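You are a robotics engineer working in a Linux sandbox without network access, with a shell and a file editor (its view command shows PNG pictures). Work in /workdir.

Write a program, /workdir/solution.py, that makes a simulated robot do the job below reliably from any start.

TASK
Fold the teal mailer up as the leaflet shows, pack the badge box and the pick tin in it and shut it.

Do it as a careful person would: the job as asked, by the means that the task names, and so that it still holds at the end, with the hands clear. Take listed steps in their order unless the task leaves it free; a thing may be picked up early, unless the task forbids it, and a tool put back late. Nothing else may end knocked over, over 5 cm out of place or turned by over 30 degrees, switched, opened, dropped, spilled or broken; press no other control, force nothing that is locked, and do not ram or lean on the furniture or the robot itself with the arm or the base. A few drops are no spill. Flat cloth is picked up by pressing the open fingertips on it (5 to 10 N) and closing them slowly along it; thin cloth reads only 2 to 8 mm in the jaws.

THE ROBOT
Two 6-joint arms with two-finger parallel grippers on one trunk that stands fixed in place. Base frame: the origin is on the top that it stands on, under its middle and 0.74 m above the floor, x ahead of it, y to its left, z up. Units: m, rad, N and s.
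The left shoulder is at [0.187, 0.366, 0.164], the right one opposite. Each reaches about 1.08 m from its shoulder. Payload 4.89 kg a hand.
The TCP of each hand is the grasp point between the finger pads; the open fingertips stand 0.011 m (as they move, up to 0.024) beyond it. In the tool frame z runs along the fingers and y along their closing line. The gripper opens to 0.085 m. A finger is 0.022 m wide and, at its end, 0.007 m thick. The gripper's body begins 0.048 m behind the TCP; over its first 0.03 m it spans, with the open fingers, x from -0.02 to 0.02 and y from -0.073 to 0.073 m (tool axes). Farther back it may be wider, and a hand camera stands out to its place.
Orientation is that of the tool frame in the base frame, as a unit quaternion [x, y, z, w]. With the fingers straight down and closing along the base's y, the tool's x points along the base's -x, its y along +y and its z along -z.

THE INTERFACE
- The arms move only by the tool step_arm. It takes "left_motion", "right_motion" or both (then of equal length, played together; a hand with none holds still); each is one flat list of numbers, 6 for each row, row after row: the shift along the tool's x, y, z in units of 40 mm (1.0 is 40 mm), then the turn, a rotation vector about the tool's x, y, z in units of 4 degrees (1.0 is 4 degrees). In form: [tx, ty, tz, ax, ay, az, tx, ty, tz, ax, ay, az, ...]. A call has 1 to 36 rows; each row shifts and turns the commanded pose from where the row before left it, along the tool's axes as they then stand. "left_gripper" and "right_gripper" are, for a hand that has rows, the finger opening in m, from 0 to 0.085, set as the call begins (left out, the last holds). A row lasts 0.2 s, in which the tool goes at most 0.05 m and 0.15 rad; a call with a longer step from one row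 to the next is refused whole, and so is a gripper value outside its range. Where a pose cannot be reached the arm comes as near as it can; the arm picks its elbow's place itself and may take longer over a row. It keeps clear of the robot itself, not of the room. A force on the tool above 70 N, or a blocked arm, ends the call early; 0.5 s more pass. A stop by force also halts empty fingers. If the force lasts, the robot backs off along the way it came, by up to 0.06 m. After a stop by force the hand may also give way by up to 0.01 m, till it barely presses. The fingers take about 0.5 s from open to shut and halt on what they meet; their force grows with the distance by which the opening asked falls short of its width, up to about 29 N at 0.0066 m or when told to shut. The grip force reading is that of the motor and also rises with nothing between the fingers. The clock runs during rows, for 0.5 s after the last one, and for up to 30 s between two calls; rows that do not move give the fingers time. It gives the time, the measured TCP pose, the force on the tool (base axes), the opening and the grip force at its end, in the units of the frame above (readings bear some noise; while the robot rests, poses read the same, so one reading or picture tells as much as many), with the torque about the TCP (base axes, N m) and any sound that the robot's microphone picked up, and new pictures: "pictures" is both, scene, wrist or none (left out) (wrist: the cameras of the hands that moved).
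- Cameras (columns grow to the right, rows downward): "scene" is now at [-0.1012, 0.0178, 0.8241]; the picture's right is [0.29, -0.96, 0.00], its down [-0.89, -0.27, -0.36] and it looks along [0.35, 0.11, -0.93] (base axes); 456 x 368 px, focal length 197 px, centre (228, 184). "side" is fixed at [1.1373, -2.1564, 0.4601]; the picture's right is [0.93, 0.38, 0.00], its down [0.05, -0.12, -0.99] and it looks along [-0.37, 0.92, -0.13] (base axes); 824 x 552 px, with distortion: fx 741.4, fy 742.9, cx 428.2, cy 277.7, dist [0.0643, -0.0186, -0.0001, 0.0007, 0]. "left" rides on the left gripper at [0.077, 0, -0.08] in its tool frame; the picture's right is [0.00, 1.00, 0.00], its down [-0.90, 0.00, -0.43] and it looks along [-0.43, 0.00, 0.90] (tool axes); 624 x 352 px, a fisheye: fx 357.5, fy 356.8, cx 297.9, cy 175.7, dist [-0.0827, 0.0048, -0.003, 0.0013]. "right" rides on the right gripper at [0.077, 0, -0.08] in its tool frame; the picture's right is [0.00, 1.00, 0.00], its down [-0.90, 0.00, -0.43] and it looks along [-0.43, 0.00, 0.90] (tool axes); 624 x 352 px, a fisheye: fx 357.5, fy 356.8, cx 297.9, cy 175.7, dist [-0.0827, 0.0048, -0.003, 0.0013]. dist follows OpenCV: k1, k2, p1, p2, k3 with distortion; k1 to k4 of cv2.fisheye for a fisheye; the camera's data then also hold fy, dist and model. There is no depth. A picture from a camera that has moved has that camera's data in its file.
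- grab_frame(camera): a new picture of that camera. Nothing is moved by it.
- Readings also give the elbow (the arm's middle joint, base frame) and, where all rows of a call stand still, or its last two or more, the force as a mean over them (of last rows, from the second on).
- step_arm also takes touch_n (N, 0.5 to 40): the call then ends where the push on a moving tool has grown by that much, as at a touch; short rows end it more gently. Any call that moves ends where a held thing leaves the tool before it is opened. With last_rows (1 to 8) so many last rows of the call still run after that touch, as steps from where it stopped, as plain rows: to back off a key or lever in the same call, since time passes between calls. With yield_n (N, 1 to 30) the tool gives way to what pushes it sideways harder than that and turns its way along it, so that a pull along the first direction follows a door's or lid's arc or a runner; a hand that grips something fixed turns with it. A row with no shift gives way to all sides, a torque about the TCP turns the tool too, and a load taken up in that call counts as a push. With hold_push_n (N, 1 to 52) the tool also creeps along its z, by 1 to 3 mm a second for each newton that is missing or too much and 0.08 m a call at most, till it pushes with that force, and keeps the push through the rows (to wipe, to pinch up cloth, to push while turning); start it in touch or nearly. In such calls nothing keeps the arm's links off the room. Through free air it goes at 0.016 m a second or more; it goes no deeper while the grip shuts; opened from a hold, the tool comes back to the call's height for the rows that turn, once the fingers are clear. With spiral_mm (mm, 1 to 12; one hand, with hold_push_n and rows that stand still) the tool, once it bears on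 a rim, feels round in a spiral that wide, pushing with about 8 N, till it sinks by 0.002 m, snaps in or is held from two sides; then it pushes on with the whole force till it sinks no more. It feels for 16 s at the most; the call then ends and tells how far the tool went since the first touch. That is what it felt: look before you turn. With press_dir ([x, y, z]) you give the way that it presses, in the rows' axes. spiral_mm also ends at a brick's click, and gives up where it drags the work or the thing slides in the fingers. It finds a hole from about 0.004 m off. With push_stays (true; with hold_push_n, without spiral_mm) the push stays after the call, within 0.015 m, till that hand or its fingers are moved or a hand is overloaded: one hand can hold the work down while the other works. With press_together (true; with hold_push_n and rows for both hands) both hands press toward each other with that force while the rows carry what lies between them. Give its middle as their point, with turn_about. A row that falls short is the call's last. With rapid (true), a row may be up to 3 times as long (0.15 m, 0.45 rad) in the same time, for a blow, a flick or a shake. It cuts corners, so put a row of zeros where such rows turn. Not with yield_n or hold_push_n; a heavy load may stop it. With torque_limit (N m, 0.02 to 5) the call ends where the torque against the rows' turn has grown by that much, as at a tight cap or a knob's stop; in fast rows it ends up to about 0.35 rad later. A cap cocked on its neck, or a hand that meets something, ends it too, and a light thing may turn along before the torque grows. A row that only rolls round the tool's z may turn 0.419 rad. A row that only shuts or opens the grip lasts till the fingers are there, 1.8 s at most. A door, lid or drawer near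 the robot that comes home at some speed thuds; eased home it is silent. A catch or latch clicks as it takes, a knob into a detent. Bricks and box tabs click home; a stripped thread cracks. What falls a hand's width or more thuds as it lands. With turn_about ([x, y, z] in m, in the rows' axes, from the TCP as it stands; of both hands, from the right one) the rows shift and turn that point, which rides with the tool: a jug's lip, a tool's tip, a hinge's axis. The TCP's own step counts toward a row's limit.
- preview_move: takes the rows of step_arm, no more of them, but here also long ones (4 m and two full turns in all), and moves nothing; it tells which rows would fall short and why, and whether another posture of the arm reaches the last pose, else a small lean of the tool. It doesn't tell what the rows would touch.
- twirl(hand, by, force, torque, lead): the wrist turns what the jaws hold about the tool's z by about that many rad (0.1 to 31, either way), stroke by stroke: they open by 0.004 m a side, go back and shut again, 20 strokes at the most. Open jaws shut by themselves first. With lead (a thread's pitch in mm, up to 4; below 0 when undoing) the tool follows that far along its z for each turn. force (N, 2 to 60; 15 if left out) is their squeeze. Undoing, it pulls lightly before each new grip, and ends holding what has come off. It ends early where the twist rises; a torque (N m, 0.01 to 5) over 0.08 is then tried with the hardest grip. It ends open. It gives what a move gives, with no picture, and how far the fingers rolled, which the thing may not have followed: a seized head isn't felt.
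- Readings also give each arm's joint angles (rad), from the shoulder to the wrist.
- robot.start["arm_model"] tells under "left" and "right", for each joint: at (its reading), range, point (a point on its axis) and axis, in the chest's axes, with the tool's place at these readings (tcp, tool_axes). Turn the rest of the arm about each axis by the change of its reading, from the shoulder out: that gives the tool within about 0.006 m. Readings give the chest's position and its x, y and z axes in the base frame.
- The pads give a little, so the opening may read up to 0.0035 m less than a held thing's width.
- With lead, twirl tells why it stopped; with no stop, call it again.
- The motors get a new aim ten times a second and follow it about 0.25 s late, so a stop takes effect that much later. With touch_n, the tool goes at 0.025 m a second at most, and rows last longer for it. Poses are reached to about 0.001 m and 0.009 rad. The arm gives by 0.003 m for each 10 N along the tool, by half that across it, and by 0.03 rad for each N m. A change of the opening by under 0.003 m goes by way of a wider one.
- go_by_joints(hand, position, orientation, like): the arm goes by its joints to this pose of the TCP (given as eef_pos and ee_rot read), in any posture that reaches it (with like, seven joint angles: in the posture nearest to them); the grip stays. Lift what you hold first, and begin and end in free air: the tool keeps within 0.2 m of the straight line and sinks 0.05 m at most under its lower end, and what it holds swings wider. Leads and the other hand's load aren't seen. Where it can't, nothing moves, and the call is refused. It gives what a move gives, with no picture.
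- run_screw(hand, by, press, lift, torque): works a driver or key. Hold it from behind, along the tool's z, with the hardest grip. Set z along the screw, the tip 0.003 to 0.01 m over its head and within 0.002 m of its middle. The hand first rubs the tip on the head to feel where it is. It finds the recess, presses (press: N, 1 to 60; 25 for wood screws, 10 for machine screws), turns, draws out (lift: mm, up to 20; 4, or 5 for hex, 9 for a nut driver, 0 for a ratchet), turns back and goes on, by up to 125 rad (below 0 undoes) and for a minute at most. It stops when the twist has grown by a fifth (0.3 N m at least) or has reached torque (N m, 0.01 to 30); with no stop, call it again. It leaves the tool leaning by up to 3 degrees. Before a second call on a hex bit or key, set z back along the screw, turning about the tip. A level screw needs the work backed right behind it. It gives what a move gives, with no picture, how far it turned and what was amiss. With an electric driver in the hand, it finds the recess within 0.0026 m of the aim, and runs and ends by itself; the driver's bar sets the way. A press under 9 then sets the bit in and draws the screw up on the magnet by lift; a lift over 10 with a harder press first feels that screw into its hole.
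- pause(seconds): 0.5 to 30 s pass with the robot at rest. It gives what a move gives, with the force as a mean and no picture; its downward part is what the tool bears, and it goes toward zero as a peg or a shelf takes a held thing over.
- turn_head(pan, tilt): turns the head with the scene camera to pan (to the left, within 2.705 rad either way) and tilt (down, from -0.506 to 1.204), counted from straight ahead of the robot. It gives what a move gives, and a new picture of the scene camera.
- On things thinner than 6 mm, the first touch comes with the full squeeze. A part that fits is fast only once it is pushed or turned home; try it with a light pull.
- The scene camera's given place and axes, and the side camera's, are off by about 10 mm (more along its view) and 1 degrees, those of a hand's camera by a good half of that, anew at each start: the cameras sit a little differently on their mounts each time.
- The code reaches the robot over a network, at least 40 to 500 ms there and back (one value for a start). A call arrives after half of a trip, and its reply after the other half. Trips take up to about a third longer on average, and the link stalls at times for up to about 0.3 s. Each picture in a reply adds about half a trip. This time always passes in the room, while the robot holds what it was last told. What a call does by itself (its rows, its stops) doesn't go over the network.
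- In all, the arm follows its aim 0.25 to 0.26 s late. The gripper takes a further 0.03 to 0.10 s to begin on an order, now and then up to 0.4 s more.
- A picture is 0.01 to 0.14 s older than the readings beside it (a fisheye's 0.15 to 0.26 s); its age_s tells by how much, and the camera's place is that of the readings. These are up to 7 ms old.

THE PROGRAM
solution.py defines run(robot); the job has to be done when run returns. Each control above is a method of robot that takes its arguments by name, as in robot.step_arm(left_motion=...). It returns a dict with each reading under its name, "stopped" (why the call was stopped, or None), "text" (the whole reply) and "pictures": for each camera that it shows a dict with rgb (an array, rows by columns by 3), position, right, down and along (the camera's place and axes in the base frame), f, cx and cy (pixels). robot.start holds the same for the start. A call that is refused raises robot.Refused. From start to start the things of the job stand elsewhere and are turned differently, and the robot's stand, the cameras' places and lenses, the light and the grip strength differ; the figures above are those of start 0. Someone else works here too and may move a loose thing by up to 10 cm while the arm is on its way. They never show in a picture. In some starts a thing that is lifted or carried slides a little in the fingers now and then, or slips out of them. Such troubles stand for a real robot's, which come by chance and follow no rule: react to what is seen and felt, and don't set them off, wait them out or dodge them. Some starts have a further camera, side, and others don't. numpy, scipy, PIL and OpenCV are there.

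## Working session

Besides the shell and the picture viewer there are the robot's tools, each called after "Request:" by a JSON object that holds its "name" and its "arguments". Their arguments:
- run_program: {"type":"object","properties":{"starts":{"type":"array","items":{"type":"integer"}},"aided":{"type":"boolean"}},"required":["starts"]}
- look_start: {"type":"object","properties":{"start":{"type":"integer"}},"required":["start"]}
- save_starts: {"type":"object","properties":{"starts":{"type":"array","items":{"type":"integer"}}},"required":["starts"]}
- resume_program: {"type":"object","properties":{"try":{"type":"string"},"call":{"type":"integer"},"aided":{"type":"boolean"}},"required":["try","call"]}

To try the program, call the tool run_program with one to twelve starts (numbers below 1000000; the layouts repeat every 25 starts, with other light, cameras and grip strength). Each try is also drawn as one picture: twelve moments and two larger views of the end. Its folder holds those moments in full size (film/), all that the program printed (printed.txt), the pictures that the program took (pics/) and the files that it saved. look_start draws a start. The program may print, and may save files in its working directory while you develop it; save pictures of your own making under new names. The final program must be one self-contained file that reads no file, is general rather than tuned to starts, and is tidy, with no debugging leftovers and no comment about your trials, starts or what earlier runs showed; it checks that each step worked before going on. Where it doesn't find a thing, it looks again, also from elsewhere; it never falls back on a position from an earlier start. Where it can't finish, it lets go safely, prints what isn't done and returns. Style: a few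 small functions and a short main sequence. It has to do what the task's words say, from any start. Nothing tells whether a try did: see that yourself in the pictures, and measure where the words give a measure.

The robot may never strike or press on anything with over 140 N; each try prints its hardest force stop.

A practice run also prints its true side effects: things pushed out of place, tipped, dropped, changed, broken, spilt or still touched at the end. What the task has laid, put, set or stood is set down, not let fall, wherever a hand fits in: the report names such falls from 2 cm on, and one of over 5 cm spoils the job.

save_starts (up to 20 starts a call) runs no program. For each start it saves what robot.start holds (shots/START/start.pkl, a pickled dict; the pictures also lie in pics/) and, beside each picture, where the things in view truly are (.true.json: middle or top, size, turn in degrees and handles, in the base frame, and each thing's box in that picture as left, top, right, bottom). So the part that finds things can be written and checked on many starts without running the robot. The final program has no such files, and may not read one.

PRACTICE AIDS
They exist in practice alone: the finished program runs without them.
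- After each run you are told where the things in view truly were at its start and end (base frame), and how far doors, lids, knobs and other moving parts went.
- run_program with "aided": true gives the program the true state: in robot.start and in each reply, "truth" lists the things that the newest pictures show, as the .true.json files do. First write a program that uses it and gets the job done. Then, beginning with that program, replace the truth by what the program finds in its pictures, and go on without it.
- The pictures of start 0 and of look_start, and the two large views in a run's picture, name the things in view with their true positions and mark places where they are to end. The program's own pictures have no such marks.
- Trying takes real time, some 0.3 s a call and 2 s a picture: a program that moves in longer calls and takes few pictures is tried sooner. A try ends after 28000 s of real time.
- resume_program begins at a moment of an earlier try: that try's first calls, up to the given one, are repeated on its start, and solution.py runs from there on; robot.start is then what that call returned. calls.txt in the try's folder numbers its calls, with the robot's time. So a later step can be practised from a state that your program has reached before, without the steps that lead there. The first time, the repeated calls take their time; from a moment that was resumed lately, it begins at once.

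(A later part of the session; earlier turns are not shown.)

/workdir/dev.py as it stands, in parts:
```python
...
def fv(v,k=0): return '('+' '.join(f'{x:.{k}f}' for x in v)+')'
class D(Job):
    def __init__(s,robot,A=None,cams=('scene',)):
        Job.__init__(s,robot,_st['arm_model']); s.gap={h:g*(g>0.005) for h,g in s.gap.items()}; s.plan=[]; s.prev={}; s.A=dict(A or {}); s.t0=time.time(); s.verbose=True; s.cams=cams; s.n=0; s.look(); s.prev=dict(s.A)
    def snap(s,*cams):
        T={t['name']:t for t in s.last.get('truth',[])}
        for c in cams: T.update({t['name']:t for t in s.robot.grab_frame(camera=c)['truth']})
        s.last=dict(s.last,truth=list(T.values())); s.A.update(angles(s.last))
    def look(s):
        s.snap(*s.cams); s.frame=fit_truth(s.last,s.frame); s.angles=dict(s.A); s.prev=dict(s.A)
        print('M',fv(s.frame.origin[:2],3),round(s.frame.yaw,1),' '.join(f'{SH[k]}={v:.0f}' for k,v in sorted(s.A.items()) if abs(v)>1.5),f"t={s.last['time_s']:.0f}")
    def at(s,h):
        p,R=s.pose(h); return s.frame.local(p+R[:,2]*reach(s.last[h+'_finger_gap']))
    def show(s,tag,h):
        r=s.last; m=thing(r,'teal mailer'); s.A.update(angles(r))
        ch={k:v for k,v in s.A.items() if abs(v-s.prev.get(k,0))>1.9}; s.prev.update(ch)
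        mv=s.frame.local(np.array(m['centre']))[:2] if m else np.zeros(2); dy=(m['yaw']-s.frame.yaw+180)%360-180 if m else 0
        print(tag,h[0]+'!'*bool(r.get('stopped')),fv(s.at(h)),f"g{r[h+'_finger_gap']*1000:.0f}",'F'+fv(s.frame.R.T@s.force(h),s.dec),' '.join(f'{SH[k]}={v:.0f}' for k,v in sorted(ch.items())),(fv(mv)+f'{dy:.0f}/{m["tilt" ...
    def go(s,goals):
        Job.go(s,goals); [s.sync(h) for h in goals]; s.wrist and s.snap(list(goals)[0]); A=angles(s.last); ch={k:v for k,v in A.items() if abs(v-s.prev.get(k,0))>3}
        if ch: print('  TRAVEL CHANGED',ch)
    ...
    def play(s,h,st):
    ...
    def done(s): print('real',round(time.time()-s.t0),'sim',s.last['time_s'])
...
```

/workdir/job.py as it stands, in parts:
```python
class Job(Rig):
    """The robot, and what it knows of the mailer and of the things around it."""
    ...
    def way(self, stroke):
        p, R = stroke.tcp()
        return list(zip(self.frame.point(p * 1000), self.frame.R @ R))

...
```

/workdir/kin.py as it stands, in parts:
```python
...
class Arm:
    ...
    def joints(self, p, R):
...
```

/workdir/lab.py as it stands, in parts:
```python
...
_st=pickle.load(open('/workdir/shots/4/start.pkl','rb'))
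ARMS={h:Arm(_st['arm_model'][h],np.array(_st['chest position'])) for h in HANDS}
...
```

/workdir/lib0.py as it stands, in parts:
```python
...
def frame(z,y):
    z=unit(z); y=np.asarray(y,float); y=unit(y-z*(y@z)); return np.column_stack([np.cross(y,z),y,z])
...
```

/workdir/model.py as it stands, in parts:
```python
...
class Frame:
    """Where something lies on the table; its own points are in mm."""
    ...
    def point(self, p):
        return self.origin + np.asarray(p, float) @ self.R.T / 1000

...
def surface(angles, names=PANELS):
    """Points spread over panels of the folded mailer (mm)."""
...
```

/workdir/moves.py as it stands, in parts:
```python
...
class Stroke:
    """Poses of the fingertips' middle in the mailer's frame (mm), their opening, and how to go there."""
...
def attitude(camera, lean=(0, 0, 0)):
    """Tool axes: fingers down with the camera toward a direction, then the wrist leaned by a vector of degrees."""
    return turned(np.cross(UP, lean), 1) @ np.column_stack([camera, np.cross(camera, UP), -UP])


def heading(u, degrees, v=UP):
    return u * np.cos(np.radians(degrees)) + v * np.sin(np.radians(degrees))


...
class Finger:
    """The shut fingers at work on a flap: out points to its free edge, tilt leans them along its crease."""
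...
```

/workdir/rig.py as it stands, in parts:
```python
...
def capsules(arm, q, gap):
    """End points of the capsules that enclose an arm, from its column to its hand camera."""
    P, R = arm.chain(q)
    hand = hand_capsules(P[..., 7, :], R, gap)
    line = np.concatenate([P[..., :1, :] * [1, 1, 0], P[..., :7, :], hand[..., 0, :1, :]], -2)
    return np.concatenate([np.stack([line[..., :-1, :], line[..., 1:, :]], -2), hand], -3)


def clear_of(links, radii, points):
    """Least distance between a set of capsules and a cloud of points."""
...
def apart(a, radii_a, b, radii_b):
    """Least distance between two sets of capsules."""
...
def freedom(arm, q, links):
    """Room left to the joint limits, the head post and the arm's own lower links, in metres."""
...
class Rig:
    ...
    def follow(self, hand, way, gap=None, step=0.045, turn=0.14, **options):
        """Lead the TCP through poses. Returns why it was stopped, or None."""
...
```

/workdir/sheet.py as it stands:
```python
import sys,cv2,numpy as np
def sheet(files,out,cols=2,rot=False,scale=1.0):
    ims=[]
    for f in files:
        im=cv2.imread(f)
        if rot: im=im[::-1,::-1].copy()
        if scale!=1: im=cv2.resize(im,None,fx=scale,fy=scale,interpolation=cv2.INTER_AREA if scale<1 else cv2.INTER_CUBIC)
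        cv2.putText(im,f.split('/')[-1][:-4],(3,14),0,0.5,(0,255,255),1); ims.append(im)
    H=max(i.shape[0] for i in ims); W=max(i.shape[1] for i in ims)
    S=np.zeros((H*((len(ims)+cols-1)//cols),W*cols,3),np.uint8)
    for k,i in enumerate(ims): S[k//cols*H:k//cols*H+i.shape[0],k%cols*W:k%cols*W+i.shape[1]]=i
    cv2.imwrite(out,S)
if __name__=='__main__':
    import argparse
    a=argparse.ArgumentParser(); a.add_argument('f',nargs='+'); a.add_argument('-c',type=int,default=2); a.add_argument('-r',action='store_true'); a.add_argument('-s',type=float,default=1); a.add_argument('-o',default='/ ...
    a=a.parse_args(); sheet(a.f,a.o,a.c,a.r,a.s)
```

```bash
cd /workdir; python3 sheet.py -c 2 -s 1 runs/054_start4/shot{19,22,26,30}right.png; cat runs/054_start4/printed.txt | tail -40; ls start0 start0/pics; cat shots/4/pics/*scene.true.json | head -c 3500
```

```text
M (0.304 0.000) 113.0 B=74 eB-=81 F=72 eF-=87 lid=6 tuck=6 t=179
== w- 30 right 0 ('(25 -15 9)', '(0.54 -0.00)')
H l (25 -15 8) g0 F(2 4 43)  
0 r (-45 92 246) g0 F(1 0 1) B=80 
1 r (-58 -75 44) g0 F(1 -1 0) F=77 
2 r (-60 -67 46) g0 F(0 -10 1) F=81 (0 2)-2/0
3 r (-59 -91 94) g0 F(1 0 1) F=79 (0 2)-2/0
4 r (-224 0 4) g0 F(-0 -0 0)  (0 2)-2/0
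5 r (-221 0 2) g0 F(0 0 -0)  (0 2)-2/0
6 r! (-217 0 1) g0 F(-0 0 -1)  (0 2)-2/0
7 r (-217 0 2) g0 F(-15 -0 -0)  (0 2)-2/0
8 r (-186 -1 53) g0 F(-4 1 4) i-=52 t-=11 (0 2)-2/0
9 r (-228 1 34) g0 F(-1 -0 -0) i-=22 t-=-0 (0 2)-2/0
10 r (-225 0 4) g0 F(-0 1 -1)  (0 2)-2/0
11 r (-189 0 38) g0 F(-1 1 0) i-=37 o-=8 t-=7 (0 2)-2/0
12 r (-97 0 63) g0 F(-1 -2 2) B=78 eB-=88 i-=23 o-=87 t-=2 (1 1)-2/0
13 r (-71 -0 72) g0 F(1 -0 4) eB-=99 eF-=99 i-=61 o-=92 t-=15 (1 1)-2/0
14 r (-72 -1 63) g0 F(0 6 26) eB-=88 eF-=88 i-=34 o-=86 t-=76 (1 0)-2/0
15 r (-52 0 8) g0 F(4 1 3) i-=100 o-=89 t-=67 (1 0)-2/0
16 r (-60 -0 5) g0 F(3 0 5) B=80 i-=113 t-=62 (1 0)-2/0
17 r (-57 1 102) g0 F(-0 1 1) eB-=81 eF-=84 i-=66 t-=41 (1 0)-2/0
18 r (-108 2 53) g85 F(0 -0 -0) o-=50 (1 0)-2/0
19 r (-53 0 63) g85 F(-1 -0 -1) B=78 eB-=88 eF-=88 o-=86 (1 0)-2/0
20 r (-61 1 57) g65 F(-0 0 -1)  (1 0)-2/0
21 r (-69 1 52) g46 F(-1 0 0)  (1 0)-2/0
22 r (-63 30 33) g46 F(-1 1 0) i-=84 o-=88 t-=52 (1 0)-2/0
23 r (-67 30 25) g36 F(0 0 2) eB-=92 eF-=91 i-=92 t-=57 (1 0)-2/0
24 r (-71 31 19) g27 F(-1 -1 -1) i-=105 o-=90 (1 0)-2/0
25 r (-75 30 19) g19 F(3 1 3) i-=112 (1 0)-2/0
26 r (-76 30 19) g19 F(2 -0 -0) eB-=90 i-=117 t-=52 (-0 1)-2/0
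27 r (-77 30 12) g13 F(-4 -1 7) i-=121 (-0 1)-2/0
28 r (-77 27 9) g13 F(-7 7 38) i-=119 t-=57 (1 0)-2/0
29 r (-79 27 9) g11 F(-11 8 36)  (1 0)-2/0
30 r (-79 27 8) g10 F(-11 7 52) B=80 t-=60 (1 0)-2/0
31 r (-77 29 85) g26 F(-0 1 -0) eB-=81 eF-=87 i-=71 o-=51 t-=41 (1 0)-2/0
M (0.303 0.002) 111.1 B=80 eB-=81 F=79 eF-=87 i-=71 lid=6 o-=50 t-=41 tuck=6 t=276
real 194 sim 275.6
start0:
pics

start0/pics:
000_left.json
000_left.png
000_right.json
000_right.png
000_scene.json
000_scene.png
000_side.json
000_side.png
{"time_s": 0.0, "things": [{"name": "teal mailer", "centre": [0.301, 0.001, 0.002], "size": [0.166, 0.105, 0.003], "yaw": 112.0, "tilt": 0, "foot_top_z": [0.0, 0.003], "box": [237, 159, 275, 182]}, {"name": "badge box", "centre": [0.221, -0.269, 0.009], "size": [0.092, 0.05, 0.017], "yaw": -117.0, "tilt": 0, "foot_top_z": [0.0, 0.017], "box": [300, 190, 325, 213]}, {"name": "teal mailer inside", "top": [0.297, 0.0, 0.003], "size": [0.122, 0.078], "yaw": 112.0}, {"name": "pick tin", "centre": [0.378, 0.355, 0.008], "size": [0.075, 0.046, 0.016], "yaw": -39.0, "tilt": 0, "foot_top_z": [0.0, 0.016], "box": [182, 131, 199, 146]}, {"name": "teal mailer left inner wall", "centre": [0.369, -0.163, 0.002], "handles": [[0.377, -0.183, 0.002]], "moves": "turns", "axis": [-0.92, -0.38, 0.0], "pivot": [0.358, -0.136, 0.002], "now": 0.0, "shut_open": [90.0, 0.0], "box": [285, 158, 301, 177]}, {"name": "teal mailer left front ear", "centre": [0.415, -0.063, 0.002], "handles": [[0.418, -0.081, 0.002]], "moves": "turns", "axis": [-0.92, -0.38, 0.0], "pivot": [0.408, -0.041, 0.002], "now": -0.0, "shut_open": [90.0, 0.0], "box": [269, 149, 280, 158]}, {"name": "teal mailer left wall top", "centre": [0.357, -0.133, 0.002], "moves": "turns", "axis": [-0.92, -0.38, 0.0], "pivot": [0.355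, -0.13, 0.002], "now": 0.0, "shut_open": [90.0, 0.0]}, {"name": "teal mailer left outer wall", "centre": [0.344, -0.103, 0.002], "moves": "turns", "axis": [-0.92, -0.38, 0.0], "pivot": [0.333, -0.076, 0.002], "now": -0.0, "shut_open": [90.0, 0.0], "box": [271, 157, 288, 179]}, {"name": "teal mailer left back ear", "centre": [0.266, -0.124, 0.002], "handles": [[0.276, -0.139, 0.002]], "moves": "turns", "axis": [-0.92, -0.38, 0.0], "pivot": [0.255, -0.104, 0.002], "now": 0.0, "shut_open": [90.0, 0.0], "box": [275, 179, 287, 191]}, {"name": "teal mailer front wall", "centre": [0.377, 0.033, 0.002], "moves": "turns", "axis": [0.38, -0.92, 0.0], "pivot": [0.35, 0.021, 0.002], "now": 0.0, "shut_open": [90.0, 0.0], "box": [236, 148, 271, 162]}]}
```

View /workdir/tmp/s.png

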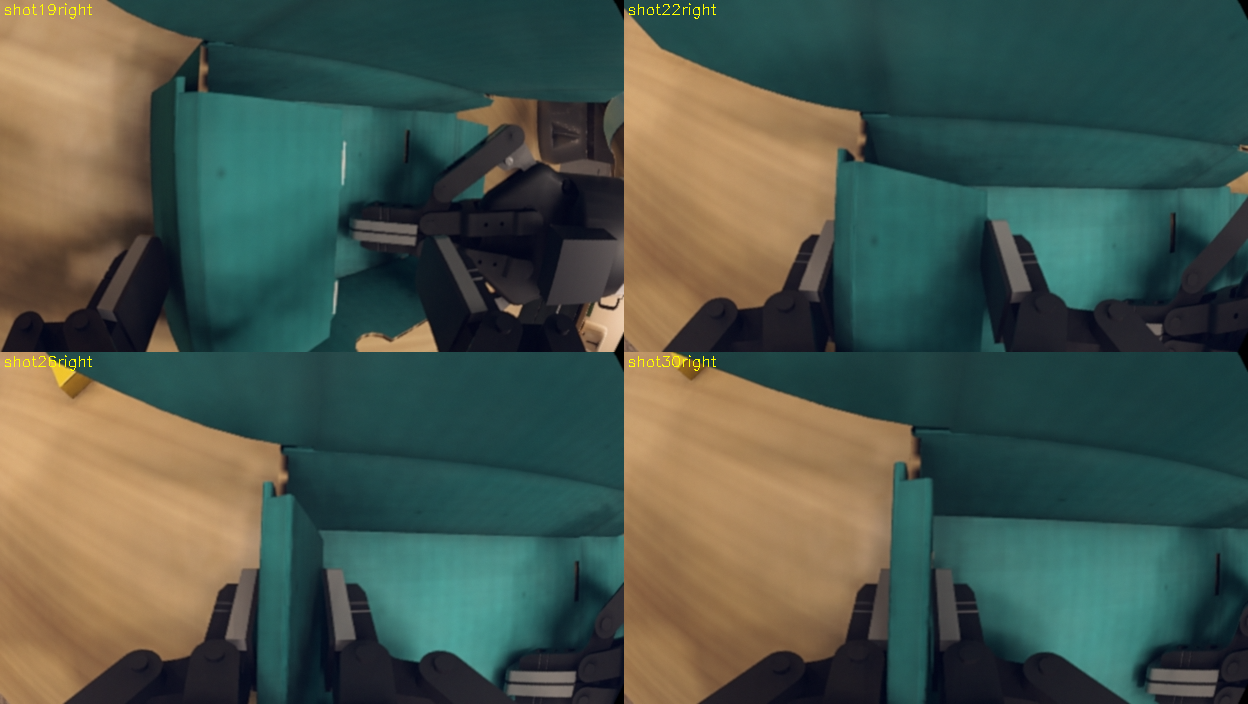

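```bash
cd /workdir; cut -c1-150 runs/054_start4/calls.txt | sed -n '100,175p'; cat lab.py; cat tmp/two.py
```

```text
100 179.0 s step_arm
101 179.1 s grab_frame
102 180.9 s step_arm
103 183.1 s step_arm
104 183.9 s go_by_joints
105 184.8 s go_by_joints
106 185.8 s step_arm
107 186.6 s step_arm
108 187.5 s step_arm
109 188.3 s go_by_joints
110 189.9 s step_arm
111 194.1 s step_arm
112 198.0 s step_arm
113 199.4 s step_arm
114 201.0 s step_arm
115 203.8 s step_arm
116 204.6 s step_arm
117 205.4 s step_arm
118 206.4 s go_by_joints
119 207.4 s step_arm
120 209.6 s step_arm
121 211.2 s step_arm
122 215.8 s step_arm
123 217.1 s step_arm
124 218.3 s step_arm
125 219.1 s step_arm
126 219.9 s go_by_joints
127 222.6 s step_arm
128 226.0 s step_arm
129 228.5 s step_arm
130 233.1 s step_arm
131 235.8 s step_arm
132 236.8 s step_arm
133 243.4 s pause
134 245.6 s step_arm
135 249.2 s step_arm
136 251.3 s step_arm
137 251.4 s grab_frame
138 251.6 s grab_frame
139 252.7 s step_arm
140 253.7 s step_arm
141 255.9 s step_arm
142 256.0 s grab_frame
143 256.2 s grab_frame
144 257.3 s step_arm
145 258.9 s step_arm
146 260.0 s step_arm
147 262.2 s step_arm
148 263.5 s step_arm
149 263.6 s grab_frame
150 263.8 s grab_frame
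151 265.5 s step_arm
152 267.7 s step_arm
153 269.9 s step_arm
154 272.2 s step_arm
155 272.3 s grab_frame
156 272.5 s grab_frame
157 274.6 s step_arm
158 275.6 s step_arm
159 275.7 s grab_frame
import itertools, cv2, time, pickle
for _f in('kin','rig','model','moves'): exec(open(f'/workdir/{_f}.py').read())
np.set_printoptions(precision=3,suppress=True,linewidth=200)
_st=pickle.load(open('/workdir/shots/4/start.pkl','rb'))
ARMS={h:Arm(_st['arm_model'][h],np.array(_st['chest position'])) for h in HANDS}
def stages():
    A={}; out={}
    out['tuck']=tuck_move(A); A=A|{'tuck':47}
    out['back']=back_move(A); A=A|{'back':82,'lid':4,'tuck':8}
    out['f+']=front_move(A,1); out['f-']=front_move(A,-1); A=A|{'front':82}
    for s in(1,-1):
        for w in('front','back'): out[f'e{w[0]}{s}']=ear_move(A,w,s); A=A|{w+' ear'+'+-'[s<0]:80}
    for s in(1,-1): out[f'w{s}']=wall_move(A,s); m='+-'[s<0]; A=A|{'outer'+m:90,'top'+m:90,'inner'+m:90}
    return out
def why(move,frame,plans=None):
    for h in HANDS:
        for i,keys in enumerate(move.keys):
            if plans and i not in plans: continue
            p,R=(np.concatenate([k[j] for k in keys]) for j in(0,1)); A=ARMS[h]
            q=A.joints(frame.point(p*1000),frame.R@R); L=capsules(A,q,max(k[2] for k in keys))
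            lim=np.minimum(q-A.range[:,0],A.range[:,1]-q)
            print(h,i,'nan',np.isnan(q).any(1).sum(),'lim',np.degrees(np.nanmin(lim,0)).round(),'roll',np.degrees([np.nanmin(q[:,5]),np.nanmax(q[:,5])]).round(),'post %.0f own %.0f'%(1000*np.nanmin(apart(L[:,2:],LINK_RADII[2:],POST,POST_RADII)),1000*np.nanmin(apart(L[:,6:],LINK_RADII[6:],L[:,:3],LINK_RADII[:3]))))
def two(side,angles,facing=1):
    out,creases=side*X,[n+"+-"[side<0] for n in("outer","top","inner")]
    spot=lambda x,*a:on(creases[2*(x>149)],dict(zip(creases,a)),[side*x,0,-1.5])
    P=wall_strokes(side,facing,angles)[:14]; f=Finger(out,facing*out,-8*side)
    P[2]=Stroke([(np.array([side*60,-63,45]),P[2].poses[0][1])],step=0.003)
    f0=Finger(out,facing*out,0)
    P[13].poses[-1]=f0.at(59*out+67*UP,10)
    P+=[Stroke([P[13].poses[-1]]*8,hold_push_n=28,press_dir=-UP,push_stays=True)]
    Q={}
    for name,cam in (('-Y',-Y),('in',-out),('diag',unit(-out-Y))):
        g=Finger(out,cam)
        heel=lambda s,z,lean: g.at((83-s)*out+z*UP-2*g.half*heading(out,lean),-lean)
        Q[name]=[Stroke([heel(50,85,30),heel(47,68,30)],step=0.02),Stroke([heel(44,45,30),heel(36,28,30)],touch_n=10,feel=None),Stroke([heel(24,15,30)],touch_n=10,feel=None),Stroke([heel(14,10,30)],touch_n=10,feel=None),Stroke([heel(3,9,30)],touch_n=8,feel=None)]
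    return P,Q
```

```bash
cd /workdir; python3 - <<'E'
import re
s=open('dev.py').read()
s+='''
A54={'front':79,'back':78,'lid':6,'tuck':6,'front ear-':88,'back ear-':88,'outer-':86,'top-':41,'inner-':66}
def seq(x,h,plan):
    x.plan=plan
    for st in plan: x.play(h,st)
'''
open('dev.py','w').write(s)
E
cat > solution.py <<'E'
exec(open('/workdir/dev.py').read())
def run(robot):
  x=D(robot,A54); x.shots=(5,7,10); x.shotcams=('right','left'); side=-1; out=side*X; facing=1
  def fork(x, z, gap, lean=0, y=36, tilt=47):
        finger = Finger(out, facing * Y, -side * tilt)
        return finger.at(x * out + y * Y + z * UP - (gap + 6.5) * heading(out, -lean), lean, gap)
  P=[Stroke([fork(85, 46, 45, 20, 12, 24), fork(85, 44, 45, 8, 24, 34), fork(85, 36, 45)], 45, touch_n=20),
            Stroke([fork(85, 30, 36)] * 2, 36),
            Stroke([fork(85, 27, 27)] * 2, 27),
            Stroke([fork(85, 24, 19)] * 2, 19),
            Stroke([fork(85, 24, 14)] * 2, 14),
            Stroke([fork(85, 4, 14)], 14,touch_n=12,feel=None),
            Stroke([fork(85, 20, 14)] * 8, 14, hold_push_n=25, press_dir=-UP, relative=True),
            Stroke([fork(85, 20, 10)] * 4, 10, relative=True),
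            Stroke([fork(85, 20, 10)] * 8, 10, hold_push_n=40, press_dir=-UP, relative=True),
            Stroke([fork(85, 20, 10)] * 4, 4, relative=True),
            Stroke([fork(85, 20, 10)] * 8, 4, hold_push_n=45, press_dir=-UP, relative=True),
            Stroke([fork(85, z, 11) for z in (24, 24, 90)], 26, step=0.02)]
  try: seq(x,'right',P); x.look()
  except Stuck as e: print('STUCK',e)
  x.done()
E
```

```text
(no output)
```

Request:
{"name": "resume_program", "arguments": {"try": "054_start4", "call": 140, "aided": true}}

```text
start 4: the program ran to its end; ended at 277 s after 24 calls; force stops 0; side effects: mailer is still touched; mailer front is still touched; picture: runs/055_start4/film.png
truly, at the start (base frame, m): teal mailer middle [0.301, 0.001, 0.002], turned 112.0 degrees; badge box middle [0.221, -0.269, 0.009], turned -117.0 degrees; teal mailer inside top [0.297, 0.0, 0.003], turned 112.0 degrees; pick tin middle [0.378, 0.355, 0.008], turned -39.0 degrees; teal mailer left inner wall middle [0.369, -0.163, 0.002], turned to 0.0 degrees (shut 90.0, open 0.0); teal mailer left front ear middle [0.415, -0.063, 0.002], turned to -0.0 degrees (shut 90.0, open 0.0); teal mailer left wall top middle [0.357, -0.133, 0.002], turned to 0.0 degrees (shut 90.0, open 0.0); teal mailer left outer wall middle [0.344, -0.103, 0.002], turned to -0.0 degrees (shut 90.0, open 0.0); teal mailer left back ear middle [0.266, -0.124, 0.002], turned to 0.0 degrees (shut 90.0, open 0.0); teal mailer front wall middle [0.377, 0.033, 0.002], turned to 0.0 degrees (shut 90.0, open 0.0)
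truly, at the end (base frame, m): teal mailer middle [0.304, 0.0, 0.002], turned 111.0 degrees; badge box middle [0.221, -0.269, 0.009], turned -117.0 degrees; teal mailer inside top [0.3, -0.001, 0.003], turned 111.0 degrees; pick tin middle [0.378, 0.355, 0.008], turned -39.0 degrees; teal mailer left inner wall middle [0.337, -0.086, 0.063], turned to 69.7 degrees (shut 90.0, open 0.0); teal mailer left lid wing middle [0.276, -0.11, 0.111], turned to 0.6 degrees (shut 90.0, open 0.0); teal mailer front wall middle [0.358, 0.021, 0.03], turned to 79.4 degrees (shut 90.0, open 0.0); teal mailer left back ear middle [0.301, -0.09, 0.033], turned to 80.8 degrees (shut 90.0, open 0.0); teal mailer right front ear middle [0.321, 0.117, 0.029], turned to -0.8 degrees (shut 90.0, open 0.0); teal mailer right outer wall middle [0.263, 0.106, 0.002], turned to 0.6 degrees (shut 90.0, open 0.0); teal mailer back wall middle [0.25, -0.02, 0.031], turned to 80.3 degrees (shut 90.0, open 0.0); teal mailer left outer wall middle [0.34, -0.095, 0.025], turned to 51.0 degrees (shut 90.0, open 0.0); teal mailer left front ear middle [0.365, -0.063, 0.033], turned to 87.1 degrees (shut 90.0, open 0.0); teal mailer lid middle [0.242, -0.023, 0.111], turned to 6.3 degrees (shut 90.0, open 0.0); teal mailer right back ear middle [0.213, 0.076, 0.029], turned to -1.2 degrees (shut 90.0, open 0.0); teal mailer right wall top middle [0.251, 0.137, 0.002], turned to -0.2 degrees (shut 90.0, open 0.0)
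truly, parts that move: teal mailer left inner wall turns from 90 (shut) to 0 (open) degrees: 0 at the start, 0 to 118.3 on the way, 69.7 at the end; teal mailer left front ear turns from 90 (shut) to 0 (open) degrees: -0 at the start, -0 to 97.9 on the way, 87.1 at the end; teal mailer left wall top turns from 90 (shut) to 0 (open) degrees: 0 at the start, -0.9 to 76.9 on the way, 41.9 at the end; teal mailer left outer wall turns from 90 (shut) to 0 (open) degrees: -0 at the start, -0 to 91.8 on the way, 51 at the end; teal mailer left back ear turns from 90 (shut) to 0 (open) degrees: 0 at the start, 0 to 97.5 on the way, 80.8 at the end; teal mailer front wall turns from 90 (shut) to 0 (open) degrees: 0 at the start, 0 to 81.1 on the way, 79.4 at the end; teal mailer right front ear turns from 90 (shut) to 0 (open) degrees: -0.9 at the start, -0.9 to -0.8 on the way, -0.8 at the end; teal mailer right outer wall turns from 90 (shut) to 0 (open) degrees: 0.2 at the start, 0.2 to 0.6 on the way, 0.6 at the end
M (0.303 0.000) 111.1 B=77 eB-=88 F=78 eF-=88 i-=64 lid=6 o-=86 t-=40 tuck=6 t=253
0 r (-62 35 45) g42 F(-3 -1 -0) eB-=96 eF-=96 i-=79 o-=92 t-=49 
1 r (-66 36 38) g36 F(-2 -2 1) eB-=93 eF-=93 i-=86 t-=54 
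2 r (-72 36 35) g28 F(-0 0 -0) eB-=90 eF-=90 i-=96 o-=89 t-=56 
3 r (-75 36 34) g22 F(3 -0 3) i-=108 t-=53 
4 r (-76 36 33) g18 F(7 -1 3) i-=113 
5 r! (-76 36 29) g18 F(3 -1 -0)  
6 r (-76 35 23) g17 F(5 1 23) t-=56 
7 r (-78 35 23) g16 F(5 1 26)  
8 r (-78 34 20) g15 F(2 4 40) B=80 F=80 t-=61 
9 r (-80 34 20) g10 F(-7 8 38) i-=118 
10 r (-80 33 20) g10 F(-5 4 42)  
11 r (-79 36 86) g26 F(-0 1 -0) eB-=81 eF-=87 i-=70 o-=51 t-=42 
M (0.304 0.000) 111.1 B=80 eB-=81 F=79 eF-=87 i-=70 lid=6 o-=51 t-=42 tuck=6 t=276
real 48 sim 276.3
```

```bash
cd /workdir; python3 sheet.py -c 2 -s 1 runs/055_start4/shot{05,10}{right,left}.png; ls runs/055_start4 runs/055_start4/film
```

```text
runs/055_start4:
calls.txt
film
film.png
pics
printed.txt
shot05left.png
shot05right.png
shot07left.png
shot07right.png
shot10left.png
shot10right.png
solution.py

runs/055_start4/film:
00_178s.png
01_187s.png
02_198s.png
03_209s.png
04_222s.png
05_235s.png
06_253s.png
07_263s.png
08_268s.png
09_274s.png
10_276s.png
11_277s.png
```

View /workdir/tmp/s.png

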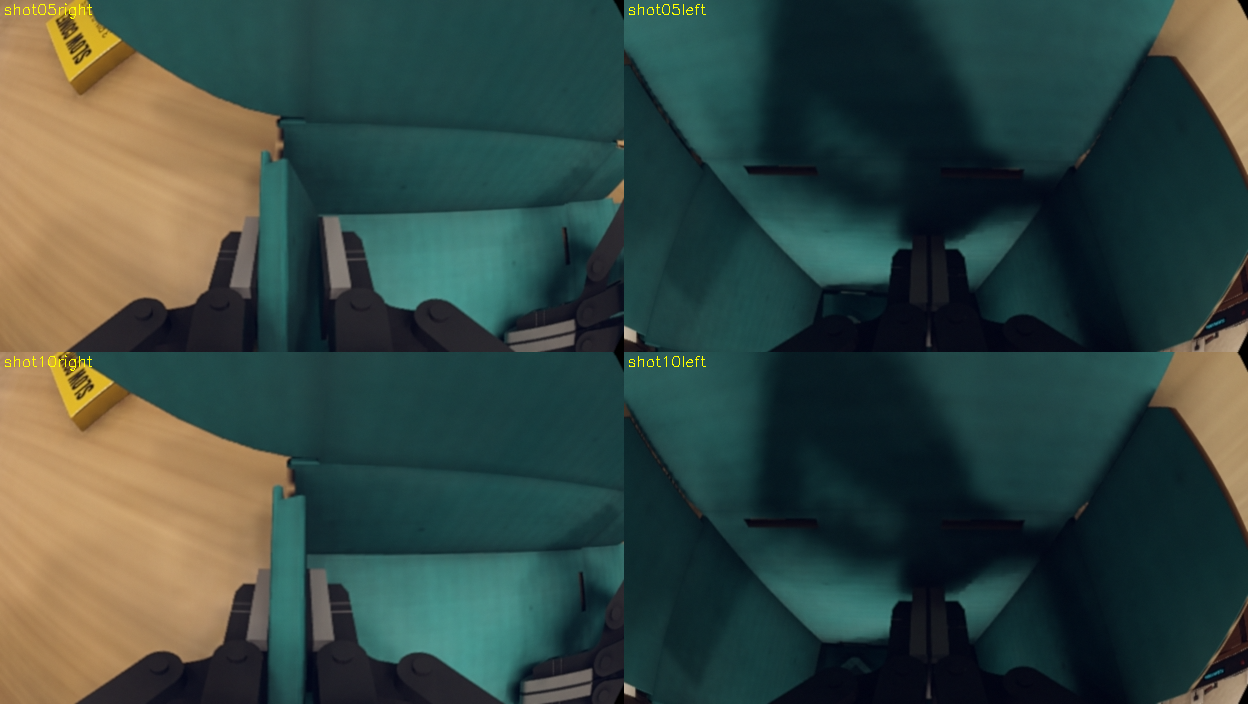

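```bash
cd /workdir; cat > tmp/fp.py <<'E'
def fork_(side,facing,tilt,y):
    out=side*X
    def fork(x,z,gap,lean=0,y=y,tilt=tilt):
        finger = Finger(out, facing * Y, -side * tilt)
        return finger.at(x * out + y * Y + z * UP - (gap + 6.5) * heading(out, -lean), lean, gap)
    return fork
def best_pair(frame,side,angles,hands=(('right','left'),)):
    out=side*X; res=[]
    card=frame.point(surface(angles,['back','lid','tuck','wing+','wing-']))
    for (a,b),facing,tilt,y in itertools.product(hands,(1,-1),(15,25,35),(-15,-5)):
        p,R=Stroke([fork_(side,facing,tilt,y)(85,28,12)],12).tcp(); q=ARMS[a].joints(frame.point(p*1000),frame.R@R); L=capsules(ARMS[a],q,0.012); fa=freedom(ARMS[a],q,L)[0]
        for cam,lean,ly,py in itertools.product(range(0,360,45),(15,25,35),(0,),(20,32)):
            Rb=attitude(heading(X,cam,Y),-out*lean+Y*ly); pose=(77*out+py*Y+65*UP,Rb)
            p,R=Stroke([pose]).tcp(); q=ARMS[b].joints(frame.point(p*1000),frame.R@R); M=capsules(ARMS[b],q,0)
            r=[fa,freedom(ARMS[b],q,M)[0],apart(M[:,2:],LINK_RADII[2:],L[0,2:],LINK_RADII[2:])[0],clear_of(M[:,4:],LINK_RADII[4:],card)[0]+0.015]
            res.append((np.nan_to_num(min(r),nan=-1),a,facing,tilt,y,cam,lean,py,np.round(np.array(r)*1000)))
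    res.sort(key=lambda r:-r[0]); return res
E
cat > tmp/t1.py <<'E'
exec(open('/workdir/dev.py').read()); exec(open('/workdir/tmp/fp.py').read())
for r in best_pair(Frame(0.304,0,111),-1,A54)[:25]: print(r[1:])
E
python3 tmp/t1.py
```

```text
('right', 1, 35, -15, 270, 35, 32, array([139.,  97.,  10.,  14.]))
('right', -1, 35, -5, 225, 15, 32, array([10., 68., 14., 11.]))
('right', -1, 35, -5, 270, 35, 20, array([10., 98., 11., 25.]))
('right', -1, 35, -5, 270, 35, 32, array([10., 97., 14., 14.]))
('right', -1, 35, -5, 315, 25, 20, array([ 10., 121.,  10.,  18.]))
('right', -1, 35, -5, 315, 35, 20, array([10., 98., 14., 18.]))
('right', -1, 25, -15, 315, 15, 32, array([ 14., 136.,  10.,   9.]))
('right', -1, 35, -5, 315, 15, 32, array([ 10., 136.,  20.,   9.]))
('right', -1, 35, -15, 0, 25, 20, array([  9., 121.,  14.,  10.]))
('right', -1, 35, -15, 135, 15, 20, array([  9., 139.,  18.,  12.]))
('right', -1, 35, -15, 180, 25, 20, array([ 9., 62., 14., 10.]))
('right', -1, 35, -15, 225, 15, 20, array([ 9., 63., 13., 22.]))
('right', -1, 35, -15, 225, 15, 32, array([ 9., 68., 22., 11.]))
('right', -1, 35, -15, 225, 25, 20, array([ 9., 60., 11., 20.]))
('right', -1, 35, -15, 225, 35, 20, array([ 9., 60., 13., 20.]))
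('right', -1, 35, -15, 270, 35, 20, array([ 9., 98., 14., 25.]))
('right', -1, 35, -15, 270, 35, 32, array([ 9., 97., 17., 14.]))
('right', -1, 35, -15, 315, 15, 20, array([  9., 139.,  18.,  20.]))
('right', -1, 35, -15, 315, 15, 32, array([  9., 136.,  29.,   9.]))
('right', -1, 35, -15, 315, 25, 20, array([  9., 121.,  19.,  18.]))
('right', -1, 35, -15, 315, 35, 20, array([ 9., 98., 22., 18.]))
('right', -1, 35, -5, 135, 15, 20, array([ 10., 139.,   9.,  12.]))
('right', -1, 35, -5, 315, 15, 20, array([ 10., 139.,   9.,  20.]))
('right', -1, 35, -15, 270, 25, 32, array([  9., 120.,   9.,  18.]))
('right', -1, 35, -15, 0, 15, 20, array([  9., 139.,   8.,   9.]))
```

```bash
cd /workdir; cat > solution.py <<'E'
exec(open('/workdir/dev.py').read()); exec(open('/workdir/tmp/fp.py').read())
def run(robot):
  x=D(robot,A54); x.shots=(); side=-1; out=side*X
  fork=fork_(side,1,35,-13)
  P=[Stroke([fork(85, 46, 45, 20, -4, 24), fork(85, 44, 45, 8, -8, 30), fork(85, 36, 45)], 45, touch_n=20),
            Stroke([fork(85, 32, 36)] * 2, 36),
            Stroke([fork(85, 28, 27)] * 2, 27),
            Stroke([fork(85, 26, 19)] * 2, 19),
            Stroke([fork(85, 26, 12)] * 2, 12)]
  try:
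    seq(x,'right',P)
    p,R=x.aim['left']; x.follow('left',[(p-0.04*R[:,2],R)]); 
    Rb=attitude(-Y,-out*33); top=lambda z:(77*out+32*Y+z*UP,Rb)
    x.follow('left',[(p-0.04*R[:,2]+0.06*UP,R)])
    far=Stroke([(top(66)[0]-50*Rb[:,2],Rb)])
    x.go({'left':(x.way(far)[0],0),'right':(x.aim['right'],x.gap['right'])})
    x.look(); x.shots=(1,3); x.shotcams=('right','left')
    seq(x,'left',[Stroke([top(72)],settle=True),Stroke([top(58)],touch_n=8,feel=None),Stroke([top(66)]*8,hold_push_n=20,press_dir=-UP,relative=True),
       Stroke([top(66)]*8,hold_push_n=40,press_dir=-UP,relative=True,push_stays=True)])
    x.shots=(0,2)
    seq(x,'right',[Stroke([fork(85, 26, 12)] * 4, 6),Stroke([fork(85, 26, 12)] * 4, 0),Stroke([fork(85, 26, 12)] * 4, 24)])
    x.shots=(0,)
    seq(x,'left',[Stroke([top(90)])]); x.look()
  except Stuck as e: print('STUCK',e)
  x.done()
E
```

```text
(no output)
```

Request:
{"name": "resume_program", "arguments": {"try": "054_start4", "call": 140, "aided": true}}

```text
start 4: the program ran to its end; ended at 285 s after 39 calls; force stops 0; side effects: mailer lid is still touched; picture: runs/056_start4/film.png
truly, at the start (base frame, m): teal mailer middle [0.301, 0.001, 0.002], turned 112.0 degrees; badge box middle [0.221, -0.269, 0.009], turned -117.0 degrees; teal mailer inside top [0.297, 0.0, 0.003], turned 112.0 degrees; pick tin middle [0.378, 0.355, 0.008], turned -39.0 degrees; teal mailer left inner wall middle [0.369, -0.163, 0.002], turned to 0.0 degrees (shut 90.0, open 0.0); teal mailer left front ear middle [0.415, -0.063, 0.002], turned to -0.0 degrees (shut 90.0, open 0.0); teal mailer left wall top middle [0.357, -0.133, 0.002], turned to 0.0 degrees (shut 90.0, open 0.0); teal mailer left outer wall middle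 [0.344, -0.103, 0.002], turned to -0.0 degrees (shut 90.0, open 0.0); teal mailer left back ear middle [0.266, -0.124, 0.002], turned to 0.0 degrees (shut 90.0, open 0.0); teal mailer front wall middle [0.377, 0.033, 0.002], turned to 0.0 degrees (shut 90.0, open 0.0)
truly, at the end (base frame, m): teal mailer middle [0.299, -0.002, 0.003], turned 114.0 degrees; badge box middle [0.221, -0.269, 0.009], turned -117.0 degrees; teal mailer inside top [0.295, -0.003, 0.004], turned 114.0 degrees; pick tin middle [0.378, 0.355, 0.008], turned -39.0 degrees; teal mailer left front ear middle [0.361, -0.062, 0.035], turned to 89.8 degrees (shut 90.0, open 0.0); teal mailer left wall top middle [0.33, -0.076, 0.063], turned to 73.7 degrees (shut 90.0, open 0.0); teal mailer left inner wall middle [0.329, -0.072, 0.035], turned to 105.4 degrees (shut 90.0, open 0.0); teal mailer left outer wall middle [0.332, -0.078, 0.032], turned to 89.7 degrees (shut 90.0, open 0.0); teal mailer left lid wing middle [0.27, -0.117, 0.11], turned to 0.6 degrees (shut 90.0, open 0.0); teal mailer lid middle [0.232, -0.031, 0.11], turned to -1.9 degrees (shut 90.0, open 0.0); teal mailer front wall middle [0.35, 0.021, 0.033], turned to 81.7 degrees (shut 90.0, open 0.0); teal mailer back wall middle [0.246, -0.025, 0.031], turned to 81.5 degrees (shut 90.0, open 0.0); teal mailer tuck flap middle [0.218, -0.037, 0.185], turned to -1.1 degrees (shut 90.0, open 0.0); teal mailer right lid wing middle [0.195, 0.055, 0.11], turned to 0.3 degrees (shut 90.0, open 0.0); teal mailer right back ear middle [0.205, 0.069, 0.029], turned to -1.1 degrees (shut 90.0, open 0.0); teal mailer right front ear middle [0.309, 0.115, 0.032], turned to -0.8 degrees (shut 90.0, open 0.0)
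truly, parts that move: teal mailer left inner wall turns from 90 (shut) to 0 (open) degrees: 0 at the start, 0 to 119.1 on the way, 105.4 at the end; teal mailer left front ear turns from 90 (shut) to 0 (open) degrees: -0 at the start, -0 to 96.7 on the way, 89.8 at the end; teal mailer left wall top turns from 90 (shut) to 0 (open) degrees: 0 at the start, 0 to 75.9 on the way, 73.7 at the end; teal mailer left outer wall turns from 90 (shut) to 0 (open) degrees: -0 at the start, -0 to 91.7 on the way, 89.7 at the end; teal mailer left back ear turns from 90 (shut) to 0 (open) degrees: 0 at the start, 0 to 96.7 on the way, 90 at the end; teal mailer front wall turns from 90 (shut) to 0 (open) degrees: 0 at the start, 0 to 81.7 on the way, 81.7 at the end; teal mailer right front ear turns from 90 (shut) to 0 (open) degrees: -0.8 at the start, -0.8 to -0.8 on the way, -0.8 at the end; teal mailer right outer wall turns from 90 (shut) to 0 (open) degrees: 0.6 at the start, 0.6 to 0.6 on the way, 0.6 at the end
M (0.303 0.000) 111.1 B=77 eB-=88 F=78 eF-=88 i-=64 lid=6 o-=86 t-=40 tuck=6 t=253
0 r (-62 -14 43) g46 F(-1 -1 1) eB-=92 eF-=92 i-=77 o-=90 t-=49 
1 r (-66 -13 39) g37 F(-2 -0 1) i-=84 t-=54 
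2 r (-70 -13 35) g27 F(-3 -1 3) eB-=97 eF-=97 i-=96 
3 r (-75 -13 35) g18 F(-3 0 8) eB-=93 eF-=93 i-=110 
4 r (-76 -13 33) g17 F(-0 0 7) eB-=89 eF-=89 i-=113 
  TRAVEL CHANGED {'inner-': 118.9, 'lid': 1.5, 'tuck': -0.9}
M (0.304 -0.000) 110.6 B=79 eB-=90 F=79 eF-=90 i-=119 o-=90 t-=54 t=268
0 l (-77 32 72) g0 F(-1 -1 -0) lid=-2 
1 l! (-77 32 64) g0 F(-0 -0 2)  
2 l (-77 31 63) g0 F(1 -2 20) i-=116 lid=-4 t-=57 
3 l (-77 31 62) g0 F(4 -1 38) i-=109 t-=65 
0 r (-79 -13 32) g10 F(-3 -1 0) lid=-6 t-=70 
1 r (-80 -13 32) g9 F(-6 -3 0) B=81 F=81 
2 r (-79 -12 33) g25 F(-0 -0 -0) i-=104 t-=75 (-0 1)0/1
0 l (-78 33 70) g0 F(-1 0 0) lid=-2 (0 5)3/1
STUCK the left hand fell short
real 83 sim 284.8
```

```bash
cd /workdir; ls runs/056_start4; python3 sheet.py -c 2 -s 1 runs/056_start4/shot0{3,2,0}{right,left}.png
```

```text
calls.txt
film
film.png
pics
printed.txt
shot00left.png
shot00right.png
shot01left.png
shot01right.png
shot02left.png
shot02right.png
shot03left.png
shot03right.png
solution.py
```

View /workdir/tmp/s.png

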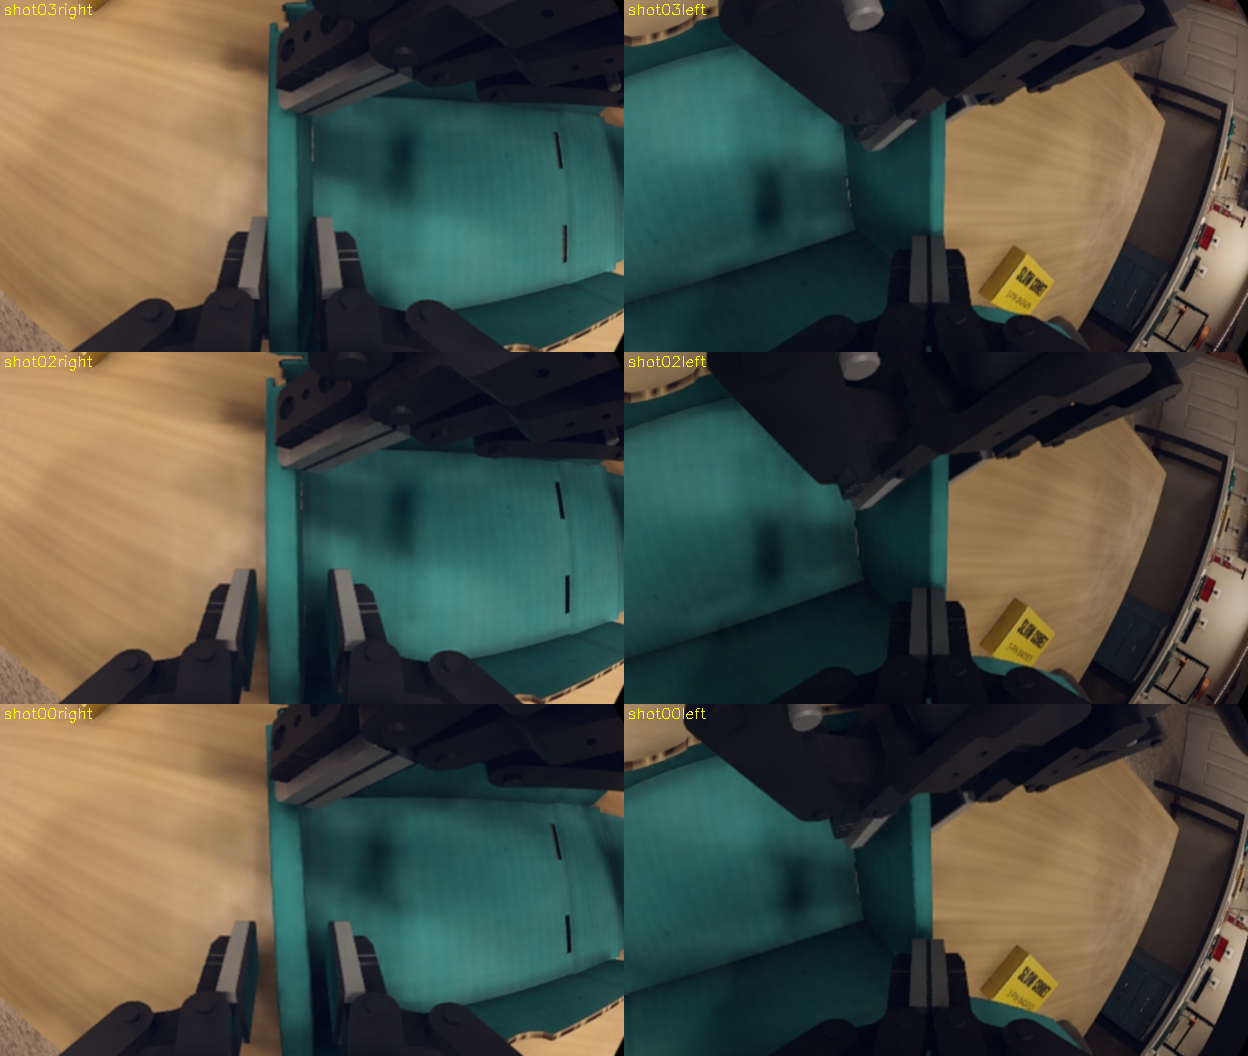

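```bash
cd /workdir; cut -c1-150 runs/056_start4/calls.txt | sed -n '140,185p' | tr '\n' ';'; grep -il -E "thud|click|sound" runs/*/printed.txt
python3 - <<'E'
s=open('/workdir/dev.py').read()
s=s.replace("*[l[:80] for l in r['text'].split('\\n') if 'click' in l or 'thud' in l],","")
s=s.replace("Job.__init__(s,robot,_st['arm_model']);","robot=Ear(robot); Job.__init__(s,robot,_st['arm_model']);")
s=s.replace("class D(Job):","""class Ear:
    def __init__(s,r): s.r=r; s.seen=set(l.split(':')[0] for l in r.start['text'].split('\\n'))
    def __getattr__(s,n):
        f=getattr(s.r,n)
        if n not in('step_arm','pause','go_by_joints'): return f
        def g(**k):
            r=f(**k)
            for l in r['text'].split('\\n'):
                if re.search('click|thud|sound|heard|crack|snap|microph',l,re.I) and not l.startswith('truth'): print('   SOUND',l[:120])
            return r
        return g
class D(Job):""")
open('/workdir/dev.py','w').write(s)
E
cat > solution.py <<'E'
exec(open('/workdir/dev.py').read()); exec(open('/workdir/tmp/fp.py').read())
def run(robot):
  x=D(robot,A54); x.shots=(); side=-1; out=side*X
  fork=fork_(side,1,35,-13); Rb=attitude(-Y,-out*33); top=lambda z:(77*out+32*Y+z*UP,Rb)
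  x.gap['right']=0.012
  try:
    for g in (6,0,24):
      seq(x,'right',[Stroke([fork(85, 26, 12)] * 4, g,relative=True)]); print([l[:100] for l in x.last['text'].split('\n') if not l.startswith(('left_','right_','chest','head'))], [k for k in x.last if not k.startswith(('left','right'))])
    seq(x,'right',[Stroke([fork(85, 60, 24),fork(85, 110, 24,y=-60),fork(135, 130, 24,y=-120)],24)])
    Rc=attitude(-Y,-out*8); flat=lambda z,X_=74:(X_*out+5*Y+z*UP,Rc)
    seq(x,'left',[Stroke([(top(75)[0]-4*Y,Rb),flat(80),flat(70)],step=0.01),Stroke([flat(66)]*10,hold_push_n=30,press_dir=-UP,relative=True),Stroke([flat(66)]*15,hold_push_n=52,press_dir=-UP,relative=True),Stroke([flat(90)])])
    x.look()
  except Stuck as e: print('STUCK',e)
  x.done()
E
```

```text
140 253.1 s step_arm;141 253.2 s grab_frame;142 255.5 s step_arm;143 256.5 s step_arm;144 257.5 s step_arm;145 258.5 s step_arm;146 259.4 s step_arm;147 260.2 s step_arm;148 261.2 s step_arm;149 262.2 s step_arm;150 266.0 s step_arm;151 266.9 s go_by_joints;152 267.7 s go_by_joints;153 267.8 s grab_frame;154 268.9 s step_arm;155 269.8 s step_arm;156 270.6 s step_arm;157 271.4 s go_by_joints;158 272.8 s step_arm;159 272.9 s grab_frame;160 273.1 s grab_frame;161 273.3 s grab_frame;162 275.6 s step_arm;163 277.8 s step_arm;164 277.9 s grab_frame;165 278.1 s grab_frame;166 278.3 s grab_frame;167 279.8 s step_arm;168 279.9 s grab_frame;169 280.1 s grab_frame;170 280.3 s grab_frame;171 281.8 s step_arm;172 283.4 s step_arm;173 283.5 s grab_frame;174 283.7 s grab_frame;175 283.9 s grab_frame;176 284.8 s step_arm;177 284.9 s grab_frame;178 285.1 s grab_frame;179 285.2 s grab_frame;
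```

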